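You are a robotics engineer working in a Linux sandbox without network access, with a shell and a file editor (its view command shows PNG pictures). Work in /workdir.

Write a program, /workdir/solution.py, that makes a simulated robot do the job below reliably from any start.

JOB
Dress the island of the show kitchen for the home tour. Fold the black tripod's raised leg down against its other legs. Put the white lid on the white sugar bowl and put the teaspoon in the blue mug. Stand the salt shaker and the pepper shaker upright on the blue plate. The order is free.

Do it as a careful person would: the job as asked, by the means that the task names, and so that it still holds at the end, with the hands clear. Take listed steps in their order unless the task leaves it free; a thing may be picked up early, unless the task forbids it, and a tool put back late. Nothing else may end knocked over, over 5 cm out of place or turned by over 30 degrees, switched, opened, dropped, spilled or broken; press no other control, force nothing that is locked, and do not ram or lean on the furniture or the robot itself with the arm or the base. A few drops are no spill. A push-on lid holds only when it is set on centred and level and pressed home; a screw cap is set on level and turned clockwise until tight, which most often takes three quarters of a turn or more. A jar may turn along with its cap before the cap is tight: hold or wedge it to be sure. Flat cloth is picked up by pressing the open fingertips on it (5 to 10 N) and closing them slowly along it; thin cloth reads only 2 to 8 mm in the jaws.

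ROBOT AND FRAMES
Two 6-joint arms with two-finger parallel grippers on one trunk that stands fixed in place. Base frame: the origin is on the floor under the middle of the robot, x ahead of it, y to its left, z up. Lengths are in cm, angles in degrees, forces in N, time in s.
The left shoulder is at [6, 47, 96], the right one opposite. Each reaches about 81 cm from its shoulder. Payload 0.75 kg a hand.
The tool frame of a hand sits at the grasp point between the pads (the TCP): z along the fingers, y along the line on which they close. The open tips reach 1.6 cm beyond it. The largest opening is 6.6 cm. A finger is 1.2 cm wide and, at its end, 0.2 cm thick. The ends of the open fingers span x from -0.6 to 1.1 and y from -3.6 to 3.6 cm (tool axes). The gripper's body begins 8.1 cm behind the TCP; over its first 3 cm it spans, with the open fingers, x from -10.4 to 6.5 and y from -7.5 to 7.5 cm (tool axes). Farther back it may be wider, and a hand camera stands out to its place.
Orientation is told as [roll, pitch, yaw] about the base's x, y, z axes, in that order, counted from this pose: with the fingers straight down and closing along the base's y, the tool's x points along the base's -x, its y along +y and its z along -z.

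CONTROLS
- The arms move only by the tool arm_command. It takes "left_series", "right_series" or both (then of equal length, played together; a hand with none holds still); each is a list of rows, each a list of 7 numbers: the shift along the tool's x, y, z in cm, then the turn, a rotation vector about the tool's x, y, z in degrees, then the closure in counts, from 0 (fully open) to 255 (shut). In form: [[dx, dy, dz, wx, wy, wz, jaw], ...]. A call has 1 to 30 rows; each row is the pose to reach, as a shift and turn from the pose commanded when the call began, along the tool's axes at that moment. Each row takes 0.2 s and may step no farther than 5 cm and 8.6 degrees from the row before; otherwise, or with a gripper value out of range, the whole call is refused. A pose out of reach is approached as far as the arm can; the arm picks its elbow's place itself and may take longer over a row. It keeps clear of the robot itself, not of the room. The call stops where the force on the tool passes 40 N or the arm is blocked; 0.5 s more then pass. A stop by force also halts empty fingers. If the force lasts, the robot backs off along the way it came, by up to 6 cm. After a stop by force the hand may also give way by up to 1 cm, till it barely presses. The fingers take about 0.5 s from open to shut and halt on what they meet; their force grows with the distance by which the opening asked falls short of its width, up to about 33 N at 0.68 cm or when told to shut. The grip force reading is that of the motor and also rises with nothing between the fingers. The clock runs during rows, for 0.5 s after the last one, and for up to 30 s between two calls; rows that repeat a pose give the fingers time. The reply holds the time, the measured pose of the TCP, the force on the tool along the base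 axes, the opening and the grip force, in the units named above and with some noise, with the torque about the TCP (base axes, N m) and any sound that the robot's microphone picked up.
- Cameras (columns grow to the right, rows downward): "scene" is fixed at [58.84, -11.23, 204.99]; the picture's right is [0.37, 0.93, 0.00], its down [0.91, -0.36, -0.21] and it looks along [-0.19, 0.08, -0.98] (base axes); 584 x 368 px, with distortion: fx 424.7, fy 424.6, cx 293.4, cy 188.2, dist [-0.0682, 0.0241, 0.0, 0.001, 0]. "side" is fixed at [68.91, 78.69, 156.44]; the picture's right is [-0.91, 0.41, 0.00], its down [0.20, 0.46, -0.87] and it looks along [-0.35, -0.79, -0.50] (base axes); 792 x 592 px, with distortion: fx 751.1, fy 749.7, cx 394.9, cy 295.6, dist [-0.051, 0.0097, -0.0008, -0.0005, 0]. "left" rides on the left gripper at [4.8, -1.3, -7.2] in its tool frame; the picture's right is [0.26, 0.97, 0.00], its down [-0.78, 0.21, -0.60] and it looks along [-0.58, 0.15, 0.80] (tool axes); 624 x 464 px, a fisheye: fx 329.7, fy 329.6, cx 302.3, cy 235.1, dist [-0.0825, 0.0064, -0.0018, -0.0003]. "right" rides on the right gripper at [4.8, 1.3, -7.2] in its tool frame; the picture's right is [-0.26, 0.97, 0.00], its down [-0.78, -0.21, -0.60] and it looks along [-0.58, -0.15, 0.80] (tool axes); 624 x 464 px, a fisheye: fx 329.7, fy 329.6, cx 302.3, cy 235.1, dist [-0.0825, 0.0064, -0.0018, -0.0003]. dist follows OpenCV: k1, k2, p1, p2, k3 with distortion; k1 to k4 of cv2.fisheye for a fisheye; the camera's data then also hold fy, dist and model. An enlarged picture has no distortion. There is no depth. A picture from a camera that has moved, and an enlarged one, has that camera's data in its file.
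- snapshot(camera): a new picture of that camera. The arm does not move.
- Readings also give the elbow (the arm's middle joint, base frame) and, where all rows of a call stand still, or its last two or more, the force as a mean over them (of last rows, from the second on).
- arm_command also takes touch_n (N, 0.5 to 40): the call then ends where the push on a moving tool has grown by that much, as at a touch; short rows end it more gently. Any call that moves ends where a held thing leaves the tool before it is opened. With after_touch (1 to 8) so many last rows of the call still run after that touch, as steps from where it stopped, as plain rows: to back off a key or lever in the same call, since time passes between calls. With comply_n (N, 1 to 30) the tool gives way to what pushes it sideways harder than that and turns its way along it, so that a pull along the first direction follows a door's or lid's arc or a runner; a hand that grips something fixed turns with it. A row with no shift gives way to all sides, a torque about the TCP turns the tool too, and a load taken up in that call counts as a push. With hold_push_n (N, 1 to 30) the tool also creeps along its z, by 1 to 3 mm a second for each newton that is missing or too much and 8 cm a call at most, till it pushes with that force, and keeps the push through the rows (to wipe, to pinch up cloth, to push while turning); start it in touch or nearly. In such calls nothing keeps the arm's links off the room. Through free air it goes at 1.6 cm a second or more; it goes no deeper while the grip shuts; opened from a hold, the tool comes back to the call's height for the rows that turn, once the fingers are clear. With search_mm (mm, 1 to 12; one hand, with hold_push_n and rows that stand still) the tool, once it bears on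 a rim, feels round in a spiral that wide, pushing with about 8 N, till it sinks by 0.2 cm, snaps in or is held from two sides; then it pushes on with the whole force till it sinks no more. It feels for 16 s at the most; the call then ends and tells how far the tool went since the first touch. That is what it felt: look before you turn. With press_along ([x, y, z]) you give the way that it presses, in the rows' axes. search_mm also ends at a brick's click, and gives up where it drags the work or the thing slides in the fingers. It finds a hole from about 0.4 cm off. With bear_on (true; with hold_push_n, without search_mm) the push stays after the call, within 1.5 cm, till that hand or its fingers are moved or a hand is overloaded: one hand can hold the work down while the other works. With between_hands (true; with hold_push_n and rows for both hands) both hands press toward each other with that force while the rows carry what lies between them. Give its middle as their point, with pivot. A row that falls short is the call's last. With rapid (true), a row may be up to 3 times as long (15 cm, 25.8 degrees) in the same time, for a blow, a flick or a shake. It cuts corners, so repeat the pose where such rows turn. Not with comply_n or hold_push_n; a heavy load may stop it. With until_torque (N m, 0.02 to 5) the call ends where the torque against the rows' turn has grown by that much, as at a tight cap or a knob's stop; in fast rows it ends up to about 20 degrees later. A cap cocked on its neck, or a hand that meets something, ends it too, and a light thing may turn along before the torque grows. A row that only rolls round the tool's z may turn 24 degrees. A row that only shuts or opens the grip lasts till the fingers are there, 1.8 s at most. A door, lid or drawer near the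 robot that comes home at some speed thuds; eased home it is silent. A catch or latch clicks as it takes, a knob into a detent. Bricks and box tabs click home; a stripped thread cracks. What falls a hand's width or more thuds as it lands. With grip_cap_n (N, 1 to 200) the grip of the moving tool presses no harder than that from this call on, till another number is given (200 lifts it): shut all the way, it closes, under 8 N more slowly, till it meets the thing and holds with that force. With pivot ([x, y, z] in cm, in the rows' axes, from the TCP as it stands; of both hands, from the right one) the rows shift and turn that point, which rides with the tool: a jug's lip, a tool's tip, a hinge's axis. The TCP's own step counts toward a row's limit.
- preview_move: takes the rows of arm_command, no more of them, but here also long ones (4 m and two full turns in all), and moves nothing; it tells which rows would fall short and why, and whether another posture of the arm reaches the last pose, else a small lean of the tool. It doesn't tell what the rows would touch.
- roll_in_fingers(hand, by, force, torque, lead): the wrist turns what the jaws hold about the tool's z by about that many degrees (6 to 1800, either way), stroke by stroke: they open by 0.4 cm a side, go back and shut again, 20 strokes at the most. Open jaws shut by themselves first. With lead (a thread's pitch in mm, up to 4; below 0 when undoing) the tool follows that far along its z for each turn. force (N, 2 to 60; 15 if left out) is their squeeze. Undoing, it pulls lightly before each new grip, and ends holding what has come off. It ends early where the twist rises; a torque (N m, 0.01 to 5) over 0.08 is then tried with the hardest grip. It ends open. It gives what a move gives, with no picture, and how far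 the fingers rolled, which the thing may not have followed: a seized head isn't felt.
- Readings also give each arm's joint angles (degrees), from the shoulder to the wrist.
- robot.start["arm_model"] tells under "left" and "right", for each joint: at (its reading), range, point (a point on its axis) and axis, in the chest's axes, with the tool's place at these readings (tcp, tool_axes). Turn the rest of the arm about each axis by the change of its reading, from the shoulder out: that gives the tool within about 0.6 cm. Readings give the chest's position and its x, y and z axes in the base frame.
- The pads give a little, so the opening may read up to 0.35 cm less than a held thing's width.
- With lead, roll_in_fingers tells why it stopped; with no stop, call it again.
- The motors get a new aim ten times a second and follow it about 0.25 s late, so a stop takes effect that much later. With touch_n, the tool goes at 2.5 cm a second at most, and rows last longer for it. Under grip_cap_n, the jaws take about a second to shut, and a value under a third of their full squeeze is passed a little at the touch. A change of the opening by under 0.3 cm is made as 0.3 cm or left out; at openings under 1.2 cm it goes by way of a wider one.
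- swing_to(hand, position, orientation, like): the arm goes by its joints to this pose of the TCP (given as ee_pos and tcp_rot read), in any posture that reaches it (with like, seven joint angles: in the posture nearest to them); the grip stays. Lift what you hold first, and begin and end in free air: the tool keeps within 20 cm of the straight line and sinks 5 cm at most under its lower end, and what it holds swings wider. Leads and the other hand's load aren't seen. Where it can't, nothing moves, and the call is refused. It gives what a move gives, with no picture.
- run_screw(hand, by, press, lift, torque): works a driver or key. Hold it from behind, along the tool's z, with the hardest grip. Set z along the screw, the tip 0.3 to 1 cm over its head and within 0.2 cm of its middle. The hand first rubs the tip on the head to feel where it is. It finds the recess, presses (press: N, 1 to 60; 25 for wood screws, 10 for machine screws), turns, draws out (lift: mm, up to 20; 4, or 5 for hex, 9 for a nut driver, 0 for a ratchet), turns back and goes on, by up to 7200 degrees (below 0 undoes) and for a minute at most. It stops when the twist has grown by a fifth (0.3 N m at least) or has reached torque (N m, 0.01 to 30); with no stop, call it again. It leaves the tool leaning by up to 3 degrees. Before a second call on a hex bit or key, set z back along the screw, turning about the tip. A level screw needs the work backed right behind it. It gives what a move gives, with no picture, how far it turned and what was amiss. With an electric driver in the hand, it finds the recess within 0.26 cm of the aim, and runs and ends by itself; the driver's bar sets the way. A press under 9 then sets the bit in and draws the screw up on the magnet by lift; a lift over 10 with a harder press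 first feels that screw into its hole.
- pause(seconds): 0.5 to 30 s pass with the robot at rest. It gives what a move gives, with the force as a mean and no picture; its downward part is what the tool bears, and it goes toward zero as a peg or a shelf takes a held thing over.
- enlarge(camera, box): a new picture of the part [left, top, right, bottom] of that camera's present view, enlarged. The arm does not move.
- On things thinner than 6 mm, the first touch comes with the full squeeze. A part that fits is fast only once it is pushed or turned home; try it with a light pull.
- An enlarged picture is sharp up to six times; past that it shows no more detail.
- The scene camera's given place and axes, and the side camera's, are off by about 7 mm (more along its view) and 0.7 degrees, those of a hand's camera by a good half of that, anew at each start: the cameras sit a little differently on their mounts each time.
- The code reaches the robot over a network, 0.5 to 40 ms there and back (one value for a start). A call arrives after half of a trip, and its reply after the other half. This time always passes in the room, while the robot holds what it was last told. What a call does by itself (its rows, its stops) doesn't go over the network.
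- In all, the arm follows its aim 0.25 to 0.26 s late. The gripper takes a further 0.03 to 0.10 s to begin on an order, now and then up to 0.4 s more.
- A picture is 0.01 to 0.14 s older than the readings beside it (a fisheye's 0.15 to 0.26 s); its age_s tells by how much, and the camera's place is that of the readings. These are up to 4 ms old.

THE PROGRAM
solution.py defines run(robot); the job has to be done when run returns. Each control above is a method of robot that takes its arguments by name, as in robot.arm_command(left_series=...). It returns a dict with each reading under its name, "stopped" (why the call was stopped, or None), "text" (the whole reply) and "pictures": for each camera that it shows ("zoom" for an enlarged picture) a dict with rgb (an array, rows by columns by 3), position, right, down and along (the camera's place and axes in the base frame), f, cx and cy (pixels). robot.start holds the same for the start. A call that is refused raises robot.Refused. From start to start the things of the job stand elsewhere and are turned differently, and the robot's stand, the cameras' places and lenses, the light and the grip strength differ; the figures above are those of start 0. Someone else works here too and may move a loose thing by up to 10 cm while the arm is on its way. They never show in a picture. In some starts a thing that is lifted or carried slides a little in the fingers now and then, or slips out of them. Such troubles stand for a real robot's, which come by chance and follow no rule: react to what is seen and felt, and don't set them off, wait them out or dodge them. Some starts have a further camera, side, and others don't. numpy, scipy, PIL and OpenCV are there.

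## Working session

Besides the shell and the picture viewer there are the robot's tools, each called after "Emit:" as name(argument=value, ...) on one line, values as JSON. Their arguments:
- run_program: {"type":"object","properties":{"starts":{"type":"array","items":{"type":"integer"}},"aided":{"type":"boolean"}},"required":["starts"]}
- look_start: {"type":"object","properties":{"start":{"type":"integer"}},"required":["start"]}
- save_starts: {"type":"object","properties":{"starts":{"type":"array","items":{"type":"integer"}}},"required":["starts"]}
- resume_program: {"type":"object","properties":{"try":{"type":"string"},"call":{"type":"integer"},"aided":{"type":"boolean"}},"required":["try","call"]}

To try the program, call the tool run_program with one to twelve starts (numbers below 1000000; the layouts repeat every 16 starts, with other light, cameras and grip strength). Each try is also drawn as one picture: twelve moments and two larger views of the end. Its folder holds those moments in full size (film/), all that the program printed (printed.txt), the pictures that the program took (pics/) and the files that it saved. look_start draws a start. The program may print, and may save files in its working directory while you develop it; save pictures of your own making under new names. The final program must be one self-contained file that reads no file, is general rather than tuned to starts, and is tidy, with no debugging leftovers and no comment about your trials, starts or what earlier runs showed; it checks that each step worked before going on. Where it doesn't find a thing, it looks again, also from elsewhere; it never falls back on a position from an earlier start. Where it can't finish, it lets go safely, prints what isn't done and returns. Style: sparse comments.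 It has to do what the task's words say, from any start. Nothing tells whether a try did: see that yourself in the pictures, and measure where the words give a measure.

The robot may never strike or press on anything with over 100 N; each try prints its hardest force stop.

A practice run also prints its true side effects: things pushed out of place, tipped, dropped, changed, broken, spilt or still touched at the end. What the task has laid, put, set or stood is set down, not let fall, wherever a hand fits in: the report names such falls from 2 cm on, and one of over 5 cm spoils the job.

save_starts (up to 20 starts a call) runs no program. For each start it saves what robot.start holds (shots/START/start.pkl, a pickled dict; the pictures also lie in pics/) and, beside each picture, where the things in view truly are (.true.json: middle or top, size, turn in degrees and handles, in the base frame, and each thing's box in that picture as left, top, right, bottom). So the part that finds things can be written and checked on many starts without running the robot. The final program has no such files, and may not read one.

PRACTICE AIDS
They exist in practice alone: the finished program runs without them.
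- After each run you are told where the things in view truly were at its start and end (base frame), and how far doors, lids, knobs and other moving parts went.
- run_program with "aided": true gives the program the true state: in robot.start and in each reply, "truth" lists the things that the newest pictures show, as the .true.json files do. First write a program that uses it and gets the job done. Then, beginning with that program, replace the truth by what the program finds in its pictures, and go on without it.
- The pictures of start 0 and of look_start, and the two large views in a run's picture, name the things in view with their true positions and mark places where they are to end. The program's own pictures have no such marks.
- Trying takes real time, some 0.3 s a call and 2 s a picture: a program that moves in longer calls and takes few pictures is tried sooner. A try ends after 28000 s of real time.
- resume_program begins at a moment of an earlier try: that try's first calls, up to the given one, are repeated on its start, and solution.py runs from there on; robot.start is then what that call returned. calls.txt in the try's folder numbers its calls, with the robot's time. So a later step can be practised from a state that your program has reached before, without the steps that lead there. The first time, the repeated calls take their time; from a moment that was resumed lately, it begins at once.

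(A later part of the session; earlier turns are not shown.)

View /workdir/dev/m.png

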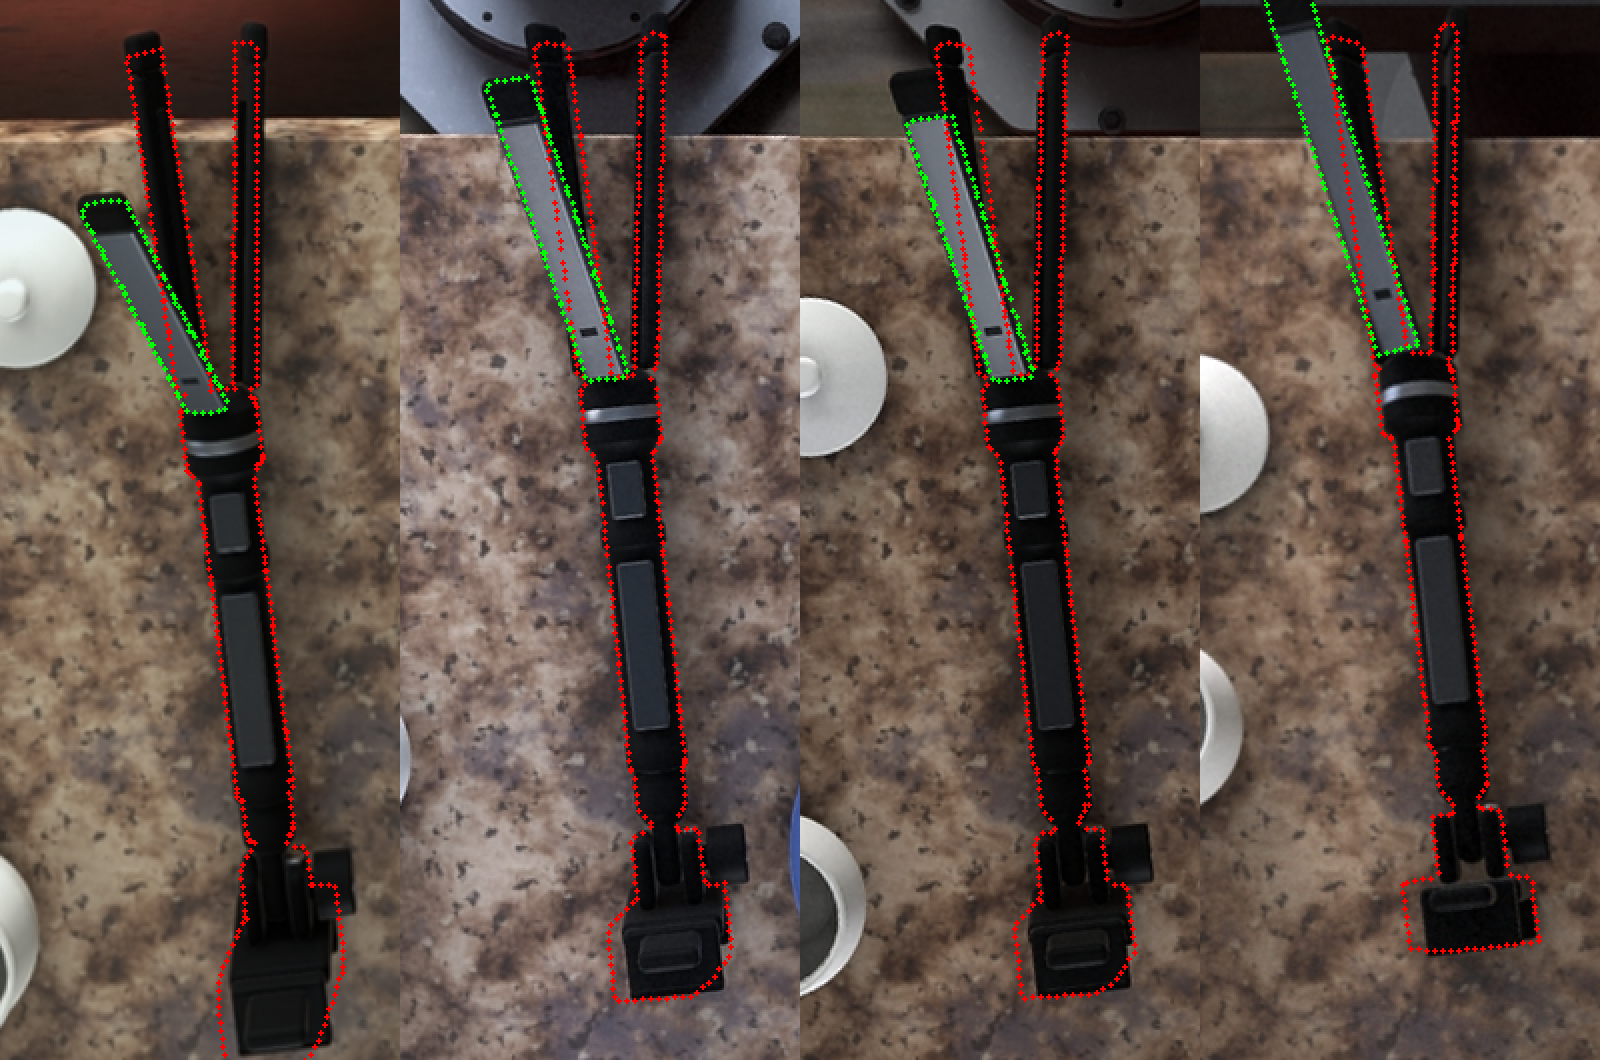

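```bash
cd /workdir && ls -la dev dev/src && cat dev/src/10_geometry.py
```

```text
dev:
total 10704
drwxr-xr-x 4 agent agent    4096 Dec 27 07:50 .
drwxr-xr-x 7 agent agent    4096 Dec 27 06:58 ..
drwxr-xr-x 2 agent agent    4096 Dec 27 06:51 __pycache__
-rw-r--r-- 1 agent agent    4072 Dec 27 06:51 base.py
-rw-r--r-- 1 agent agent    2619 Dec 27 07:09 design.py
-rw-r--r-- 1 agent agent    2128 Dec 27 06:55 fit1.py
-rw-r--r-- 1 agent agent    1325 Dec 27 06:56 fit2.py
-rw-r--r-- 1 agent agent     784 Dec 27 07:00 hand.py
-rw-r--r-- 1 agent agent    2527 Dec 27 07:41 lib.py
-rw-r--r-- 1 agent agent 2060191 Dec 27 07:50 m.png
-rw-r--r-- 1 agent agent 1645167 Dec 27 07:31 m2.png
-rw-r--r-- 1 agent agent 1359594 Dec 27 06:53 map.png
-rw-r--r-- 1 agent agent     568 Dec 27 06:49 mont.py
-rw-r--r-- 1 agent agent    5391 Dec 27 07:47 old_route.py
-rw-r--r-- 1 agent agent    3638 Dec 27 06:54 reg.py
-rw-r--r-- 1 agent agent     574 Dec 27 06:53 reg1.py
-rw-r--r-- 1 agent agent 2931872 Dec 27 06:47 scenes0.png
-rw-r--r-- 1 agent agent 2860332 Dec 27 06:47 scenes1.png
drwxr-xr-x 2 agent agent    4096 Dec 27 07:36 src
-rw-r--r-- 1 agent agent    2036 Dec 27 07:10 t_calib.py
-rw-r--r-- 1 agent agent    3721 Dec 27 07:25 t_close.py
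-rw-r--r-- 1 agent agent     631 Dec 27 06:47 tab.py
-rw-r--r-- 1 agent agent   22883 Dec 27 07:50 things.pkl

dev/src:
total 68
drwxr-xr-x 2 agent agent  4096 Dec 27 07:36 .
drwxr-xr-x 4 agent agent  4096 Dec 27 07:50 ..
-rw-r--r-- 1 agent agent 12194 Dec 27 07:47 10_geometry.py
-rw-r--r-- 1 agent agent 10571 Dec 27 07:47 15_shapes.py
-rw-r--r-- 1 agent agent 12774 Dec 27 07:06 20_arm.py
-rw-r--r-- 1 agent agent  5666 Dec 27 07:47 30_route.py
-rw-r--r-- 1 agent agent  8485 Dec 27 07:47 40_survey.py
"""Dress the island: fold the tripod's leg, lid on the bowl, spoon in the mug, shakers on the plate.

The overhead camera maps the counter and finds the things. Each hand camera is located on that
map by the counter's grain, which calibrates the arm. Lengths are in cm, angles in degrees.
"""
import copy
import itertools
import math
from dataclasses import dataclass, field, replace

import cv2
import numpy as np
from scipy import fft, ndimage
from scipy.optimize import least_squares
from scipy.spatial.distance import cdist
from scipy.spatial.transform import Rotation
from scipy.stats import qmc

TOP = 91.5
UP = np.array([0.0, 0.0, 1.0])
FINGERS_DOWN = np.diag([-1.0, 1.0, -1.0])


class Trouble(Exception):
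    """A step did not go as planned; the caller looks again and starts it anew."""


# ---------------------------------------------------------------- geometry

def rot_x(angle):
    c, s = math.cos(math.radians(angle)), math.sin(math.radians(angle))
    return np.array([[1, 0, 0], [0, c, -s], [0, s, c]])


def rot_y(angle):
    c, s = math.cos(math.radians(angle)), math.sin(math.radians(angle))
    return np.array([[c, 0, s], [0, 1, 0], [-s, 0, c]])


def rot_z(angle):
    c, s = math.cos(math.radians(angle)), math.sin(math.radians(angle))
    return np.array([[c, -s, 0], [s, c, 0], [0, 0, 1]])


def from_rotvec(vector):
    return cv2.Rodrigues(np.radians(np.asarray(vector, float)))[0]


def to_rotvec(matrix):
    return Rotation.from_matrix(matrix).as_rotvec(degrees=True)


def norm(vector):
    return np.linalg.norm(vector, axis=-1)


def unit(vector):
    return vector / (norm(vector)[..., None] + 1e-12)


def heading(vector):
    return math.degrees(math.atan2(vector[1], vector[0]))


def angle_between(a, b):
    return math.degrees(math.acos(np.clip(unit(a) @ unit(b), -1, 1)))


@dataclass
class Pose:
    p: np.ndarray
    R: np.ndarray = field(default_factory=lambda: np.eye(3))

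    def __matmul__(self, other):
        return Pose(self.p + self.R @ other.p, self.R @ other.R)

    def inverse(self):
        return Pose(-self.R.T @ self.p, self.R.T)

    def apply(self, points):
        return np.asarray(points) @ self.R.T + self.p

    def shifted(self, by):
        return Pose(self.p + by, self.R)

    def nudged(self, by):
        """Shifted by by[:3] and turned about its own origin by the rotation vector by[3:]."""
        return Pose(self.p + by[:3], from_rotvec(by[3:]) @ self.R)

    def towards(self, other, share):
        return self.nudged(share * np.r_[other.p - self.p, to_rotvec(other.R @ self.R.T)])


def hand_axes(azimuth, tilt, roll=0.0):
    """Tool axes with the fingers leaning by tilt from straight down toward azimuth."""
    return rot_z(azimuth) @ rot_y(-tilt) @ FINGERS_DOWN @ rot_z(roll)


def meet_plane(origin, rays, height):
    return origin + rays * ((height - origin[2]) / np.minimum(rays[..., 2:], -0.02))


def robust_fit(residual, start, scales, prior=None, rounds=3, anchor=None):
    """Gauss-Newton with Cauchy weights on the rows of residual(x); prior holds x near the anchor."""
    x = np.array(start, float)
    anchor = x.copy() if anchor is None else anchor
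    stiffness = np.diag(1 / np.square(np.full(len(x), 100.0) if prior is None else prior))
    for scale in np.repeat(scales, rounds):
        r = residual(x)
        jacobian = np.stack([(residual(x + step) - r) / 1e-3 for step in 1e-3 * np.eye(len(x))], -1)
        weight = 1 / np.sqrt(scale ** 2 + np.square(r).sum(1))
        a = (jacobian * weight[:, None, None]).reshape(-1, len(x))
        b = (r * weight[:, None]).ravel()
        x = x - np.linalg.solve(a.T @ a + stiffness, a.T @ b + stiffness @ (x - anchor))
    return x


# ---------------------------------------------------------------- pictures

class View:
    """A picture with its lens and pose."""

    def __init__(self, picture):
        u, _, v = np.linalg.svd(np.array([picture[k] for k in ("right", "down", "along")], float).T)
        self.pose = Pose(np.array(picture["position"], float), u @ v)
        self.focal = np.array([picture["f"], picture.get("fy", picture["f"])], float)
        self.centre = np.array([picture["cx"], picture["cy"]], float)
        self.fisheye = picture.get("model") == "fisheye"
        self.dist = np.array(picture.get("dist", np.zeros(5)), float)
        self.rgb = picture["rgb"]

    def placed(self, pose):
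        other = copy.copy(self)
        other.pose = pose
        return other

    def project(self, points):
        x, y, z = np.moveaxis((np.asarray(points) - self.pose.p) @ self.pose.R, -1, 0)
        k = self.dist
        if self.fisheye:
            r = np.hypot(x, y) + 1e-9
            t = np.minimum(np.arctan2(r, z), 1.7)
            gain = t * np.polyval([k[3], k[2], k[1], k[0], 1], t * t) / r
            u, v = x * gain, y * gain
        else:
            x, y = x / np.maximum(z, 0.1), y / np.maximum(z, 0.1)
            r2 = np.minimum(x * x + y * y, 2.0)
            gain = np.polyval([k[4], k[1], k[0], 1], r2)
            u = x * gain + 2 * k[2] * x * y + k[3] * (r2 + 2 * x * x)
            v = y * gain + 2 * k[3] * x * y + k[2] * (r2 + 2 * y * y)
        return np.stack([u, v], -1) * self.focal + self.centre

    def shows(self, pixels, margin=2):
        height, width = self.rgb.shape[:2]
        inside = ((pixels >= margin) & (pixels < [width - 1 - margin, height - 1 - margin])).all(-1)
        if self.fisheye:
            inside &= norm(pixels - [width / 2, height / 2]) < 0.48 * width - margin
        return inside

    def sample(self, points):
        """The colours at a grid of points in the room, and where they are in the picture."""
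        pixels = self.project(points).astype(np.float32)
        colours = cv2.remap(self.rgb, pixels[..., 0], pixels[..., 1], cv2.INTER_LINEAR)
        return colours, self.shows(pixels) & colours.any(-1)


class Grid:
    """A level raster over the counter: rows run along x, columns along y."""

    def __init__(self, step, low=(16.0, -76.0), high=(96.0, 80.0)):
        self.step, self.low = step, np.array(low, float)
        self.shape = tuple(np.round((np.array(high) - low) / step).astype(int))

    def points(self, height):
        return self.at(np.moveaxis(np.indices(self.shape), 0, -1), height)

    def at(self, cells, height):
        flat = self.low + np.asarray(cells) * self.step
        return np.concatenate([flat, np.full(flat.shape[:-1] + (1,), height)], -1)

    def cells(self, points):
        return np.round((np.asarray(points)[..., :2] - self.low) / self.step).astype(int)


def blur(image, sigma):
    return cv2.GaussianBlur(image.astype(np.float32), (0, 0), sigma)


def overhead_mosaic(robot):
    """One sharp picture of the counter, joined from enlargements of the overhead camera."""
    whole = View(robot.snapshot(camera="scene")["pictures"]["scene"])
    height, width = whole.rgb.shape[:2]
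    focal = (whole.pose.p[2] - TOP) / 0.095
    zoom = focal / whole.focal[0]
    mosaic = copy.copy(whole)
    mosaic.focal, mosaic.dist, mosaic.fisheye = np.array([focal, focal]), np.zeros(5), False
    mosaic.centre = 1.08 * zoom * whole.centre
    size = (int(1.08 * zoom * width), int(1.08 * zoom * height))
    rays = (np.moveaxis(np.indices(size[::-1])[::-1], 0, -1) - mosaic.centre) / focal
    rays = np.dstack([rays, np.ones(size[::-1])]) @ whole.pose.R.T
    coarse, seen = whole.sample(whole.pose.p + 100 * rays)
    total, weights = 1e-3 * coarse * seen[..., None], np.full(size[::-1], 1e-3)

    counter = whole.project(Grid(4.0, (26, -62), (88, 66)).points(TOP)).reshape(-1, 2)
    span = np.array([width, height]) / zoom
    starts = [np.linspace(0, full - part, math.ceil(zoom * 1.06)) for full, part in zip((width, height), span)]
    for corner in map(np.array, itertools.product(*starts)):
        if ((counter > corner) & (counter < corner + span)).all(1).sum() < 3:
            continue
        box = [float(v) for v in (*corner, *(corner + span))]
        tile = View(robot.enlarge(camera="scene", box=box)["pictures"]["zoom"])
        scale = focal / tile.focal[0]
        warp = np.c_[scale * np.eye(2), mosaic.centre - scale * tile.centre]
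        feather = ndimage.distance_transform_cdt(np.pad(np.ones(tile.rgb.shape[:2], bool)[2:-2, 2:-2], 2))
        weight = cv2.warpAffine(np.minimum(feather, 12).astype(np.float32), warp, size)
        colours = cv2.warpAffine(tile.rgb, warp, size, flags=cv2.INTER_CUBIC)
        both = (weight > 1) & seen & (colours.max(-1) < 240) & (coarse.max(-1) < 240)
        if both.sum() > 500:
            gain = coarse[both].mean(0) / colours[both].mean(0)
            total += colours * gain * weight[..., None]
            weights += weight
    mosaic.rgb = np.clip(total / weights[..., None] + 0.5, 0, 255).astype(np.uint8)
    return mosaic


class GrainMap:
    """The counter's grain as seen from above; a hand camera is located by matching it."""

    def __init__(self, mosaic):
        self.levels = {step: self.grain(mosaic, Grid(step))[0] for step in (0.2, 0.1)}

    @staticmethod
    def grain(view, grid):
        colours, seen = view.sample(grid.points(TOP))
        light = np.log(colours.mean(-1) + 12) * seen
        fine, broad = (blur(light, s) / (blur(seen, s) + 1e-6) for s in (1.2, 8))
        return (fine - broad) * seen, seen

    def matches(self, view, step, search, half=14):
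        """Rays of the camera (its own axes) and the points of the counter that they show."""
        reference, whole = self.levels[step], Grid(step)
        radius = min(40.0, 3.6 * (view.pose.p[2] - TOP))
        border = half + search
        low = np.maximum(whole.cells(view.pose.p - radius), search)
        high = np.minimum(whole.cells(view.pose.p + radius), np.array(whole.shape) - search)
        if (high - low < 4 * half).any():
            return np.zeros((0, 3)), np.zeros((0, 3))
        image, seen = self.grain(view, Grid(step, whole.low + low * step, whole.low + high * step))
        complete = ndimage.minimum_filter(seen, 2 * half + 1, mode="constant")
        stride = int(np.clip(radius / step / 18, 7, 20))
        sources, targets = [], []
        for i, j in np.argwhere(complete[::stride, ::stride]) * stride:
            cell = low + (i, j)
            patch = image[i - half:i + half + 1, j - half:j + half + 1]
            if norm(whole.at(cell, TOP)[:2] - view.pose.p[:2]) > radius or patch.std() < 0.015:
                continue
            area = reference[cell[0] - border:cell[0] + border + 1, cell[1] - border:cell[1] + border + 1]
            score = cv2.matchTemplate(area, patch, cv2.TM_CCOEFF_NORMED)
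            _, best, _, (b, a) = cv2.minMaxLoc(score)
            if best > 0.55 and 0 < min(a, b) and max(a, b) < 2 * search:
                peak = [peak_offset(*score[a - 1:a + 2, b]) + a, peak_offset(*score[a, b - 1:b + 2]) + b]
                sources.append(cell)
                targets.append(cell + peak - search)
        sources, targets = (whole.at(np.reshape(c, (-1, 2)), TOP) for c in (sources, targets))
        return unit((sources - view.pose.p) @ view.pose.R), targets

    def locate(self, view, rough):
        """The matches that agree on one pose of the camera, or None."""
        stages = [(0.2, 32, (3, 1.5, 0.7, 0.3)), (0.2, 8, (0.7, 0.3))] if rough else []
        for step, search, scales in stages + [(0.1, 8, (0.4, 0.15)), (0.1, 3, (0.1, 0.06))]:
            rays, points = self.matches(view, step, search)
            if len(rays) < 15:
                return None

            def misses(change):
                pose = view.pose.nudged(change)
                return (meet_plane(pose.p, rays @ pose.R.T, TOP) - points)[:, :2]

            change = robust_fit(misses, np.zeros(6), scales, prior=[2, 2, 2, 5, 5, 5])
            agree = norm(misses(change)) < 0.12
            view = view.placed(view.pose.nudged(change))
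        if agree.sum() < 25 or agree.mean() < 0.65:
            return None
        keep = np.flatnonzero(agree)
        keep = keep[np.linspace(0, len(keep) - 1, min(len(keep), 60)).astype(int)]
        return rays[keep], points[keep]


def peak_offset(before, peak, after):
    return 0.5 * (before - after) / np.minimum(before - 2 * peak + after, -1e-9)
```

```bash
cd /workdir && cat dev/src/15_shapes.py
```

```text
# ---------------------------------------------------------------- shapes and their outlines

def lathe(*profile, axes=np.eye(3)):
    """Convex slices of a round body, from (radius, height) pairs."""
    turn = np.radians(np.arange(0, 360, 7.5))
    rings = [np.c_[r * np.cos(turn), r * np.sin(turn), np.full(len(turn), z)] @ axes.T for r, z in profile]
    return [np.r_[a, b] for a, b in zip(rings, rings[1:])]


def bar(*stations):
    """Convex pieces of a bar along x, from (x, z, half width, half thickness) at each station."""
    section = np.array([(y * a, z * b) for a, b in ((1, 0.6), (0.8, 1)) for y in (-1, 1) for z in (-1, 1)])
    rings = [np.c_[np.full(8, x), section * (width, depth) + (0, z)] for x, z, width, depth in stations]
    return [np.r_[a, b] for a, b in zip(rings, rings[1:])]


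def strokes(radius, height, slant):
    """Short strokes round a circle, at a slant to its radius."""
    return np.array([[rot_z(a) @ [radius, 0, height], rot_z(a + slant)[:, 0]] for a in range(0, 360, 10)])


@dataclass
class Shape:
    """Layers of convex parts, front to back, and the tone of each layer.

    Marks are strokes (point, direction) within the outline; unseen parts only stand in the way.
    """
    layers: list
    tones: tuple = ()
    round: bool = True
    marks: np.ndarray = None
    unseen: list = field(default_factory=list)

    @property
    def parts(self):
        return [part for layer in self.layers for part in layer]

    @property
    def points(self):
        return np.concatenate(self.parts + self.unseen)


LID_SEAT, KNOB_HEIGHT = 5.8, 3.1
LID = Shape([lathe((3.28, 0), (3.32, 0.7), (3.85, 0.7), (3.92, 0.85), (3.82, 1.02), (2.4, 1.52), (0.68, 1.88),
                   (0.52, 2.1), (0.52, 2.55), (0.93, 2.9), (0.97, 3.15), (0.87, 3.5), (0.7, 3.6))], ("white",))
BOWL = Shape([lathe((3.5, 6.45), (3.5, 6.46)),
              lathe((2.8, 0), (2.85, 0.5), (3.6, 1.1), (4.2, 2.0), (4.45, 3.0), (4.38, 3.9), (4.08, 4.9),
                    (3.82, 5.7), (3.92, 5.95), (3.92, 6.4), (3.8, 6.5))], ("grey", "white"))
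COVERED_BOWL = Shape([[part + LID_SEAT * UP for part in LID.layers[0]], BOWL.layers[1]], ("white",))

MUG_FLOOR, MUG_RIM, MUG_MOUTH = 0.7, 9.5, 3.5
MUG_HANDLE = bar((3.9, 7.8, 0.6, 0.5), (5.8, 7.9, 0.6, 0.5), (7.3, 6.3, 0.6, 1.3))
MUG = Shape([lathe((MUG_MOUTH, 9.45), (MUG_MOUTH, 9.46)),
             lathe((3.4, 0), (3.8, 0.5), *[(3.88, z) for z in np.linspace(2, MUG_RIM, 5)])], ("grey", "blue"),
            unseen=MUG_HANDLE)

PLATE_FLOOR, PLATE_FLAT = 0.6, 5.85
PLATE = Shape([lathe((5.8, 0), (9.95, 1.8), (9.95, 2.0))], ("blue",))

SHAKER_RADIUS = 2.1
SHAKER = Shape([lathe((1.7, 6.75), (1.7, 7.75), (1.55, 8.1), (0.9, 8.68), (0.4, 8.77)),
                lathe((1.85, 0.55), (1.78, 2.1), (1.7, 3.7), (1.62, 5.3))],
               unseen=lathe((SHAKER_RADIUS, 0), (2.0, 3), (1.85, 5.8)))
# From above, a cap mirrors the room in radial sectors round a plain middle.
CAP = Shape([lathe((1.52, 8.1), (1.52, 8.11))], ("chrome",),
            marks=np.r_[strokes(0.8, 8.55, 90), strokes(1.15, 8.35, 0), strokes(1.3, 8.2, 0)])

SPOON_HANDLE = np.array([(-7, 0.22, 0.35, 0.08), (-6.7, 0.17, 0.5, 0.1), (-5.6, 0.1, 0.53, 0.1), (-4, 0.32, 0.49, 0.1),
                         (-2, 0.7, 0.4, 0.1), (0, 1.08, 0.3, 0.1), (1.7, 1.3, 0.25, 0.1), (2.8, 1.12, 0.3, 0.1)])
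SPOON_BOWL = np.concatenate(lathe((1, 0.97), (0.85, 0.5), (0.45, 0.1), (0.1, 0))) * (2.2, 1.43, 1) + (4.85, 0, 0)
SPOON = Shape([bar(*SPOON_HANDLE) + [SPOON_BOWL]], ("steel",), round=False)

# The tripod's frame lies under its hub, x toward the head; it rests a little pitched and rolled.
TRIPOD_REST = Pose(2.9 * UP, rot_y(-2.7) @ rot_x(9.8))
LEG_LENGTH, LEG_BACK = 17.0, 0.36
LEG = Shape([bar(*[(-x, 0, 0.97, LEG_BACK) for x in np.linspace(0.5, LEG_LENGTH, 12)])], round=False)


def leg_pose(opening, roll=0.0):
    """A leg's frame on the tripod: at its hinge, y along the hinge, the leg along -x, z out of its back."""
    return TRIPOD_REST @ Pose(np.zeros(3), rot_x(roll)) @ Pose(1.43 * UP, rot_y(opening))


TRIPOD_BODY = lathe((1.5, -0.2), (1.85, 0.3), (1.85, 3.0), (1.35, 3.6), *[(1.35, x) for x in np.linspace(6, 18.6, 6)],
                    (1.15, 18.9), (1.15, 20.6), (0.6, 21.3), (0.6, 22), axes=rot_y(90))
TRIPOD_HEAD = bar((22, 0, 1.5, 1.3), (25, 0, 1.5, 1.3)) + bar((25.3, 0.8, 2.2, 4.9), (28.3, 0.8, 2.2, 4.9))
TRIPOD = Shape([[TRIPOD_REST.apply(part) for part in TRIPOD_BODY + TRIPOD_HEAD]
                + [leg_pose(*leg).apply(part) for leg in ((7.7, -120), (2.2, 120)) for part in LEG.parts]],
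               ("dark",), round=False, unseen=[part + (23.4, 3, 0) for part in lathe((1.6, 3), (1.6, 5.5))])


def draw_parts(view, parts, pose, mask):
    """Fill the parts into the mask; returns the corners of each one's outline, as points and pixels."""
    pixels = view.project(pose.apply(np.concatenate(parts))).astype(np.float32)
    hulls = []
    for part, flat in zip(parts, np.split(pixels, np.cumsum([len(part) for part in parts]))):
        corners = cv2.convexHull(flat, returnPoints=False)[:, 0]
        cv2.fillConvexPoly(mask, np.round(8 * flat[corners]).astype(np.int32), 1, shift=3)
        hulls.append((part[corners], flat[corners]))
    return hulls


def pick(image, pixels):
    """The image's values at the nearest pixels."""
    columns, rows = np.moveaxis(np.round(pixels).astype(int), -1, 0)
    return image[np.clip(rows, 0, image.shape[0] - 1), np.clip(columns, 0, image.shape[1] - 1)]


class Edges:
    """A view's edges, against which shapes are fitted; hidden masks what stands in front."""

    def __init__(self, view, hidden=None):
        self.view = view
        self.hidden = np.zeros(view.rgb.shape[:2], np.uint8) if hidden is None else hidden
        light = blur(np.log(view.rgb + np.float32(25)), 0.8)
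        across, down = (cv2.Sobel(light, cv2.CV_32F, k, 1 - k, scale=1 / 8) for k in (1, 0))
        self.slopes = np.dstack([across, down])
        slope = across + 1j * down
        self.directions = np.square(slope).sum(-1) / (np.square(np.abs(slope)).sum(-1) + 0.03 ** 2)

    def outline(self, shape, pose):
        """Points on the shape's visible outline, in its own frame, with their normals in the picture."""
        mask, found = self.hidden.copy(), [np.zeros((0, 5))]
        for layer in shape.layers:
            for points, pixels in draw_parts(self.view, layer, pose, mask):
                spans = np.roll(pixels, -1, 0) - pixels
                ends = np.cumsum(norm(spans))
                marks = np.arange(0.5, ends[-1], 2.0)
                side = np.searchsorted(ends, marks)
                share = (1 - (ends[side] - marks) / norm(spans[side]))[:, None]
                normals = unit(spans[side][:, ::-1] * [1, -1])
                outside = pixels[side] + share * spans[side] + 2 * normals
                free = (pick(mask, outside) == 0) & self.view.shows(outside, 4)
                found.append(np.c_[points[side] + share * (np.roll(points, -1, 0) - points)[side], normals][free])
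        if shape.marks is not None:
            points, directions = shape.marks[:, 0], shape.marks[:, 1]
            spans = self.view.project(pose.apply(points + 0.01 * directions)) - self.view.project(pose.apply(points))
            found.append(np.c_[points, unit(spans[:, ::-1] * [1, -1])])
        found = np.concatenate(found)
        return found[:, :3], found[:, 3:]

    def agreement(self, pixels, normals):
        """How well the picture's edges run along an outline: near 1 if they do, near 0 by chance."""
        if len(normals) < 12:
            return np.zeros(pixels.shape[:-2])
        return (pick(self.directions, pixels) * np.square(normals @ [1, -1j])).real.mean(-1)

    def score(self, shape, pose):
        points, normals = self.outline(shape, pose)
        return float(self.agreement(self.view.project(pose.apply(points)), normals))

    def nearest_edges(self, pixels, normals, reach):
        offsets = np.arange(-1.5 * reach, 1.5 * reach + 0.1, 0.5)
        probes = (pixels[:, None] + offsets[:, None] * normals[:, None]).astype(np.float32)
        slopes = cv2.remap(self.slopes, probes[..., 0], probes[..., 1], cv2.INTER_LINEAR)
        strength = norm(np.einsum("nskc,nk->nsc", slopes.reshape(len(pixels), -1, 2, 3), normals))
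        peaks = (strength[:, 1:-1] >= strength[:, :-2]) & (strength[:, 1:-1] > strength[:, 2:])
        merit = np.sqrt(strength[:, 1:-1]) * peaks * np.exp(-0.5 * np.square(offsets[1:-1] / reach))
        rows, best = np.arange(len(pixels)), merit.argmax(1) + 1
        exact = offsets[best] + 0.5 * peak_offset(*(strength[rows, best + k] for k in (-1, 0, 1)))
        return pixels + np.clip(exact, -2 * reach, 2 * reach)[:, None] * normals, merit.max(1) > 0.1

    def refine(self, shape, placing, start, spread):
        """The parameters near start that put the outline of placing(parameters) on the picture's edges."""
        x = np.array(start, float)
        for reach in (3, 2, 1.5):
            points, normals = self.outline(replace(shape, marks=None), placing(x))
            if len(points) < 12:
                break
            edges, clear = self.nearest_edges(self.view.project(placing(x).apply(points)), normals, reach)
            points, normals, edges = points[clear], normals[clear], edges[clear]

            def misses(trial):
                return ((self.view.project(placing(trial).apply(points)) - edges) * normals).sum(1, keepdims=True)

            x = robust_fit(misses, x, (reach / 2,), prior=np.asarray(spread) / 4, anchor=np.zeros(len(x)))
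        return x

    def search(self, shape, placing, spread, tries=600):
        """The best fit of a shape whose pose is placing(parameters), these lying within spread of zero."""
        samples = 2 * qmc.Halton(len(spread), scramble=False).random(tries) - 1
        starts = [np.zeros(len(spread))]
        points, normals = self.outline(shape, placing(starts[0]))
        for size in (1.0, 0.35):
            trials = starts[-1] + size * samples * spread
            scores = self.agreement(self.view.project([placing(x).apply(points) for x in trials]), normals)
            starts += list(trials[np.argsort(scores)[-2:]])
        fits = [self.refine(shape, placing, x, spread) for x in starts] + starts[-1:]
        scores = [self.score(shape, placing(x)) for x in fits]
        return fits[np.argmax(scores)], max(scores)


def on_counter(pose):
    """A placing that shifts a pose along the counter and, given a third parameter, turns it."""
    return lambda x: Pose(pose.p + [x[0], x[1], 0], rot_z(sum(x[2:])) @ pose.R)
```

```bash
cd /workdir && cat dev/src/20_arm.py
```

```text
# ---------------------------------------------------------------- arms

UPPER_ARM, FOREARM, HAND_LENGTH, UPPER_ARM_LEAN = 30.585, 30.0, 20.0, 11.22
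WRIST_TO_TOOL = np.array([[0.0, 0, 1], [0, 1, 0], [-1, 0, 0]])
JOINT_LOW = np.array([-150, -70, 28, -150, 12, -168])
JOINT_HIGH = np.array([150, 66, 165, 150, 122, 168])
FULL_GAP = 6.6

# A joint rests short of its aim by SAG per N m of weight, give or take its friction.
SAG = np.array([0, 0.192, 0.1, 0, 0.3, 0])
FRICTION = np.array([0.18, 0.3, 0.2, 0.12, 0.15, 0.15])
FRICTION_PER_LOAD = np.array([0, 0.094, 0.043, 0, 0.15, 0])
# With the elbow straighter than this, opposed friction in shoulder and elbow reads as a collision.
STRETCHED = 54.0

# Calibration of an arm: joint offsets, bending per N m, camera mount, place of the shoulder.
CALIBRATION_PRIOR = np.r_[[1.5, 1, 1, 3, 3, 3], [0.08, 0.1, 0.3], [0.45] * 3, [0.25] * 3, [0.05] * 3]


class Arm:
    """One arm. Joints are waist, shoulder, elbow, forearm roll, wrist pitch and tool roll."""

    def __init__(self, robot, side):
        self.robot, self.side = robot, side
        self.outward = 1 if side == "left" else -1
        self.signs = np.array([-self.outward, 1, 1, -self.outward, 1, -self.outward])
        start = robot.start
        self.shoulder = np.add(start["arm_model"][side]["point"][1], start["chest position"])
        self.calibration = np.zeros(len(CALIBRATION_PRIOR))
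        self.sightings = []
        self.learned = {1: np.zeros(6), 0: np.zeros(6), -1: np.zeros(6)}
        self.senses = np.zeros(6, int)
        self.jaw = 0
        self.take_readings(start)
        self.aim, self.aim_known = self.chain(self.read)[0], False
        self.mount = self.aim.inverse() @ View(start["pictures"][side]).pose

    def chain(self, q):
        """Nominal tool pose, and a point on each joint's axis with its direction."""
        waist = rot_z(q[0])
        elbow = self.shoulder + waist @ rot_y(q[1] + UPPER_ARM_LEAN)[:, 2] * UPPER_ARM
        forearm = waist @ rot_y(q[1] + q[2] - 90)
        wrist = elbow + forearm[:, 0] * FOREARM
        rolled = forearm @ rot_x(q[3])
        tool = rolled @ rot_y(q[4]) @ rot_x(q[5]) @ WRIST_TO_TOOL
        points = np.array([self.shoulder, self.shoulder, elbow, wrist, wrist, wrist])
        axes = np.array([UP, waist[:, 1], waist[:, 1], forearm[:, 0], rolled[:, 1], tool[:, 2]])
        return Pose(wrist + tool[:, 2] * HAND_LENGTH, tool), points, axes

    def solve(self, pose):
        """Nominal joints for a tool pose, elbow up; None if it is too far."""
        wrist = pose.p - pose.R[:, 2] * HAND_LENGTH - self.shoulder
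        far = norm(wrist)
        if not 12 < far < UPPER_ARM + FOREARM - 0.02:
            return None
        lift = math.acos((UPPER_ARM ** 2 + far ** 2 - FOREARM ** 2) / (2 * UPPER_ARM * far))
        bend = math.acos((far ** 2 - UPPER_ARM ** 2 - FOREARM ** 2) / (2 * UPPER_ARM * FOREARM))
        shoulder = math.degrees(math.acos(wrist[2] / far) - lift) - UPPER_ARM_LEAN
        elbow = math.degrees(bend) + UPPER_ARM_LEAN
        m = (rot_z(heading(wrist)) @ rot_y(shoulder + elbow - 90)).T @ pose.R @ WRIST_TO_TOOL.T
        pitch = math.degrees(math.acos(np.clip(m[0, 0], -1, 1)))
        return np.array([heading(wrist), shoulder, elbow, heading([-m[2, 0], m[1, 0]]), pitch,
                         heading([m[0, 2], m[0, 1]])])

    def weights(self, q):
        """Torque of the arm's own weight about each joint, in N m."""
        tool, points, axes = self.chain(q)
        middles = np.array([(points[1] + points[2]) / 2, (points[2] + points[3]) / 2, points[3] + 8 * tool.R[:, 2]])
        carried = np.array([[1, 1, 1]] * 2 + [[0, 1, 1]] + [[0, 0, 1]] * 3) * [0.8, 0.8, 0.9]
        levers = carried @ middles - carried.sum(1)[:, None] * points
        return 0.0981 * (axes[:, 1] * levers[:, 0] - axes[:, 0] * levers[:, 1])

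    def joint_errors(self, q, calibration):
        return calibration[:6] + np.insert(calibration[6:9], [0, 2, 3], 0) * self.weights(q)

    def true_pose(self, read, calibration=None):
        calibration = self.calibration if calibration is None else calibration
        return self.chain(read + self.joint_errors(read, calibration))[0].shifted(calibration[15:])

    def camera_pose(self, read, calibration):
        return self.true_pose(read, calibration) @ self.mount.nudged(calibration[9:15])

    def joints_for(self, pose):
        """The readings at which the tool truly has this pose; None if it cannot get there."""
        q = self.solve(pose.shifted(-self.calibration[15:]))
        if q is None:
            return None
        q = q - self.joint_errors(q, self.calibration)
        return q if ((q > JOINT_LOW) & (q < JOINT_HIGH)).all() else None

    @property
    def pose(self):
        return self.true_pose(self.read)

    def take_readings(self, reply):
        q = np.delete(reply[self.side + "_joint angles"], 2) * self.signs
        turn = Rotation.from_euler("xyz", reply[self.side + "_tcp_rot"], degrees=True).as_matrix() @ FINGERS_DOWN
        tool, points, axes = self.chain(q)
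        jacobian = np.r_[np.radians(np.cross(axes, tool.p - points).T) / 0.015, axes.T / 0.1, np.eye(6) / 0.08]
        error = np.r_[(reply[self.side + "_ee_pos"] - tool.p) / 0.015, to_rotvec(turn @ tool.R.T) / 0.1, np.zeros(6)]
        self.read = q + np.linalg.lstsq(jacobian, error, rcond=None)[0]
        self.gap = reply[self.side + "_finger_gap"]

    def aim_for(self, q, senses):
        """The aim that brings the joints to rest at q when they get there turning in these senses."""
        load = self.weights(q)
        learned = np.array([self.learned[s][j] for j, s in enumerate(senses)])
        return q - SAG * load + senses * (FRICTION + FRICTION_PER_LOAD * np.abs(load)) + learned

    def swing(self, q):
        """A free-air move to an absolute pose, after which the commanded pose is known."""
        senses = np.sign(q - self.read).astype(int)
        aim = self.aim_for(q, senses)
        tool = self.chain(aim)[0]
        angles = Rotation.from_matrix(tool.R @ FINGERS_DOWN).as_euler("xyz", degrees=True)
        reply = self.robot.swing_to(hand=self.side, position=tool.p.tolist(), orientation=angles.tolist(),
                                    like=np.insert(aim * self.signs, 2, 0).tolist())
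        self.take_readings(reply)
        self.aim, self.aim_known, self.senses = tool, True, senses
        self.check(reply)

    def check(self, reply):
        if reply["stopped"]:
            self.aim, self.aim_known = self.chain(self.read)[0], False
            self.senses = np.zeros(6, int)
            raise Trouble(f"the {self.side} arm stopped: {reply['stopped']}")

    def send(self, aims, **options):
        """Command a list of (tool pose, jaw) pairs, cut into rows and calls that the robot takes."""
        rows, last = [], self.aim
        for pose, jaw in aims:
            count = math.ceil(max(norm(pose.p - last.p) / 4.5, norm(to_rotvec(pose.R @ last.R.T)) / 8, 1e-9))
            rows += [(last.towards(pose, (k + 1) / count), jaw) for k in range(count)]
            last = pose
        for part in np.array_split(np.arange(len(rows)), math.ceil(len(rows) / 30)):
            back = self.aim.inverse()
            steps = [(back @ rows[k][0], rows[k][1]) for k in part]
            series = [[*step.p.tolist(), *to_rotvec(step.R).tolist(), int(jaw)] for step, jaw in steps]
            reply = self.robot.arm_command(**{self.side + "_series": series}, **options)
            self.aim, self.jaw = rows[part[-1]]
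            self.take_readings(reply)
            self.check(reply)

    def follow(self, path, learn=True):
        """Drive the readings through a list of joint vectors, one a row, allowing for friction."""
        aims, last, senses = [], self.read, self.senses
        for q in path:
            turning = np.abs(q - last) > 0.02
            senses = np.where(turning, np.sign(q - last), senses).astype(int)
            if min(q[2], last[2]) < STRETCHED and senses[1] * senses[2] < 0:
                stairs, senses = self.stairs(last, q, senses)
                aims += stairs
            else:
                aims.append(self.aim_for(q, senses))
            last = q
        self.send([(self.chain(aim)[0], self.jaw) for aim in aims + aims[-1:] * 2])
        self.senses = senses
        if learn:
            for j, sense in enumerate(senses):
                self.learned[sense][j] += 0.7 * np.clip(last[j] - self.read[j], -0.5, 0.5) * abs(sense)

    def stairs(self, start, end, senses):
        """Turn shoulder and elbow by turns, the one that lifts the hand first, the other relaxed."""
        first, second = (1, 2) if senses[1] < 0 else (2, 1)
        count = math.ceil(max(min(abs(end - start)[1:3]), 0.01) / 0.6)
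        aims = []
        for k in range(count):
            before, after = (start + (end - start) * share / count for share in (k, k + 1))
            halfway = after.copy()
            halfway[second] = before[second]
            for q, resting in ((halfway, second), (after, first)):
                state = np.where(np.arange(6) == resting, 0, senses)
                aims += [self.aim_for(q, state)] * 2
        return aims, state

    def line(self, goal, step=1.0):
        """Joint vectors along the straight line to a pose, slowing toward its end."""
        here = self.pose
        length = max(norm(goal.p - here.p) / step, norm(to_rotvec(goal.R @ here.R.T)) / (4 * step))
        count = math.ceil(length + 1.5) if length > 0.3 else 1
        shares = 1 - np.linspace(1, 0, count + 1)[1:] ** 1.5
        path = [self.joints_for(here.towards(goal, share)) for share in shares]
        if any(q is None for q in path) or np.abs(np.diff([self.read] + path, axis=0)).max() > 40:
            raise Trouble(f"the {self.side} arm cannot move straight there")
        return path

    def move(self, goal, step=1.0, within=None, learn=True):
        """Move straight to a pose; with within, correct until the tool is that near."""
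        self.follow(self.line(goal, step), learn)
        for _ in range(4 if within else 0):
            if norm(goal.p - self.pose.p) < within:
                break
            self.follow(self.line(goal), learn)

    def open_to(self, gap, rows=1):
        jaws = np.linspace(self.jaw, 255 * (1 - gap / FULL_GAP), rows + 1)[1:]
        self.send([(self.aim, round(jaw)) for jaw in [*jaws, jaws[-1]]])

    def picture(self):
        """A picture of the hand camera at its calibrated pose, and the readings that go with it."""
        view = View(self.robot.snapshot(camera=self.side)["pictures"][self.side])
        read = self.solve(view.pose @ self.mount.inverse())
        return view.placed(self.camera_pose(read, self.calibration)), read

    def sight_errors(self, calibration, move_points=None):
        """By how much the matched rays miss their points on the counter, in standard deviations."""
        errors = []
        for read, rays, points in self.sightings:
            camera = self.camera_pose(read, calibration)
            towards = ((move_points(points) if move_points else points) - camera.p) @ camera.R
            spread = np.hypot(0.0015, 0.04 / norm(towards))
            errors.append(((unit(towards) - rays) / spread[:, None]).ravel())
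        return np.concatenate(errors + [calibration / CALIBRATION_PRIOR])

    def look(self, grain, rough=False):
        """Take a picture and, if the counter's grain shows in it, refine the calibration."""
        view, read = self.picture()
        found = grain.locate(view, rough)
        if found:
            self.sightings.append((read, *found))
            self.calibration = least_squares(self.sight_errors, self.calibration, x_scale=CALIBRATION_PRIOR,
                                             max_nfev=6).x
        return view.placed(self.camera_pose(read, self.calibration))


def calibrate_overhead(arms, given):
    """Fit the overhead camera's pose together with both arms; returns its correction."""
    prior = np.array([0.5, 0.5, 1.0, 0.5, 0.5, 0.5])

    def mover(change):
        pose = given.nudged(change)
        return lambda points: meet_plane(pose.p, (points - given.p) @ given.R @ pose.R.T, TOP)

    def errors(x):
        parts = [arm.sight_errors(c, mover(x[:6])) for arm, c in zip(arms, np.split(x[6:], len(arms)))]
        return np.concatenate(parts + [x[:6] / prior])

    start = np.concatenate([np.zeros(6)] + [arm.calibration for arm in arms])
    x = least_squares(errors, start, x_scale=np.r_[prior, np.tile(CALIBRATION_PRIOR, len(arms))], max_nfev=10).x
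    for arm, calibration in zip(arms, np.split(x[6:], len(arms))):
        arm.calibration = calibration
        arm.sightings = [(read, rays, mover(x[:6])(points)) for read, rays, points in arm.sightings]
    return x[:6]
```

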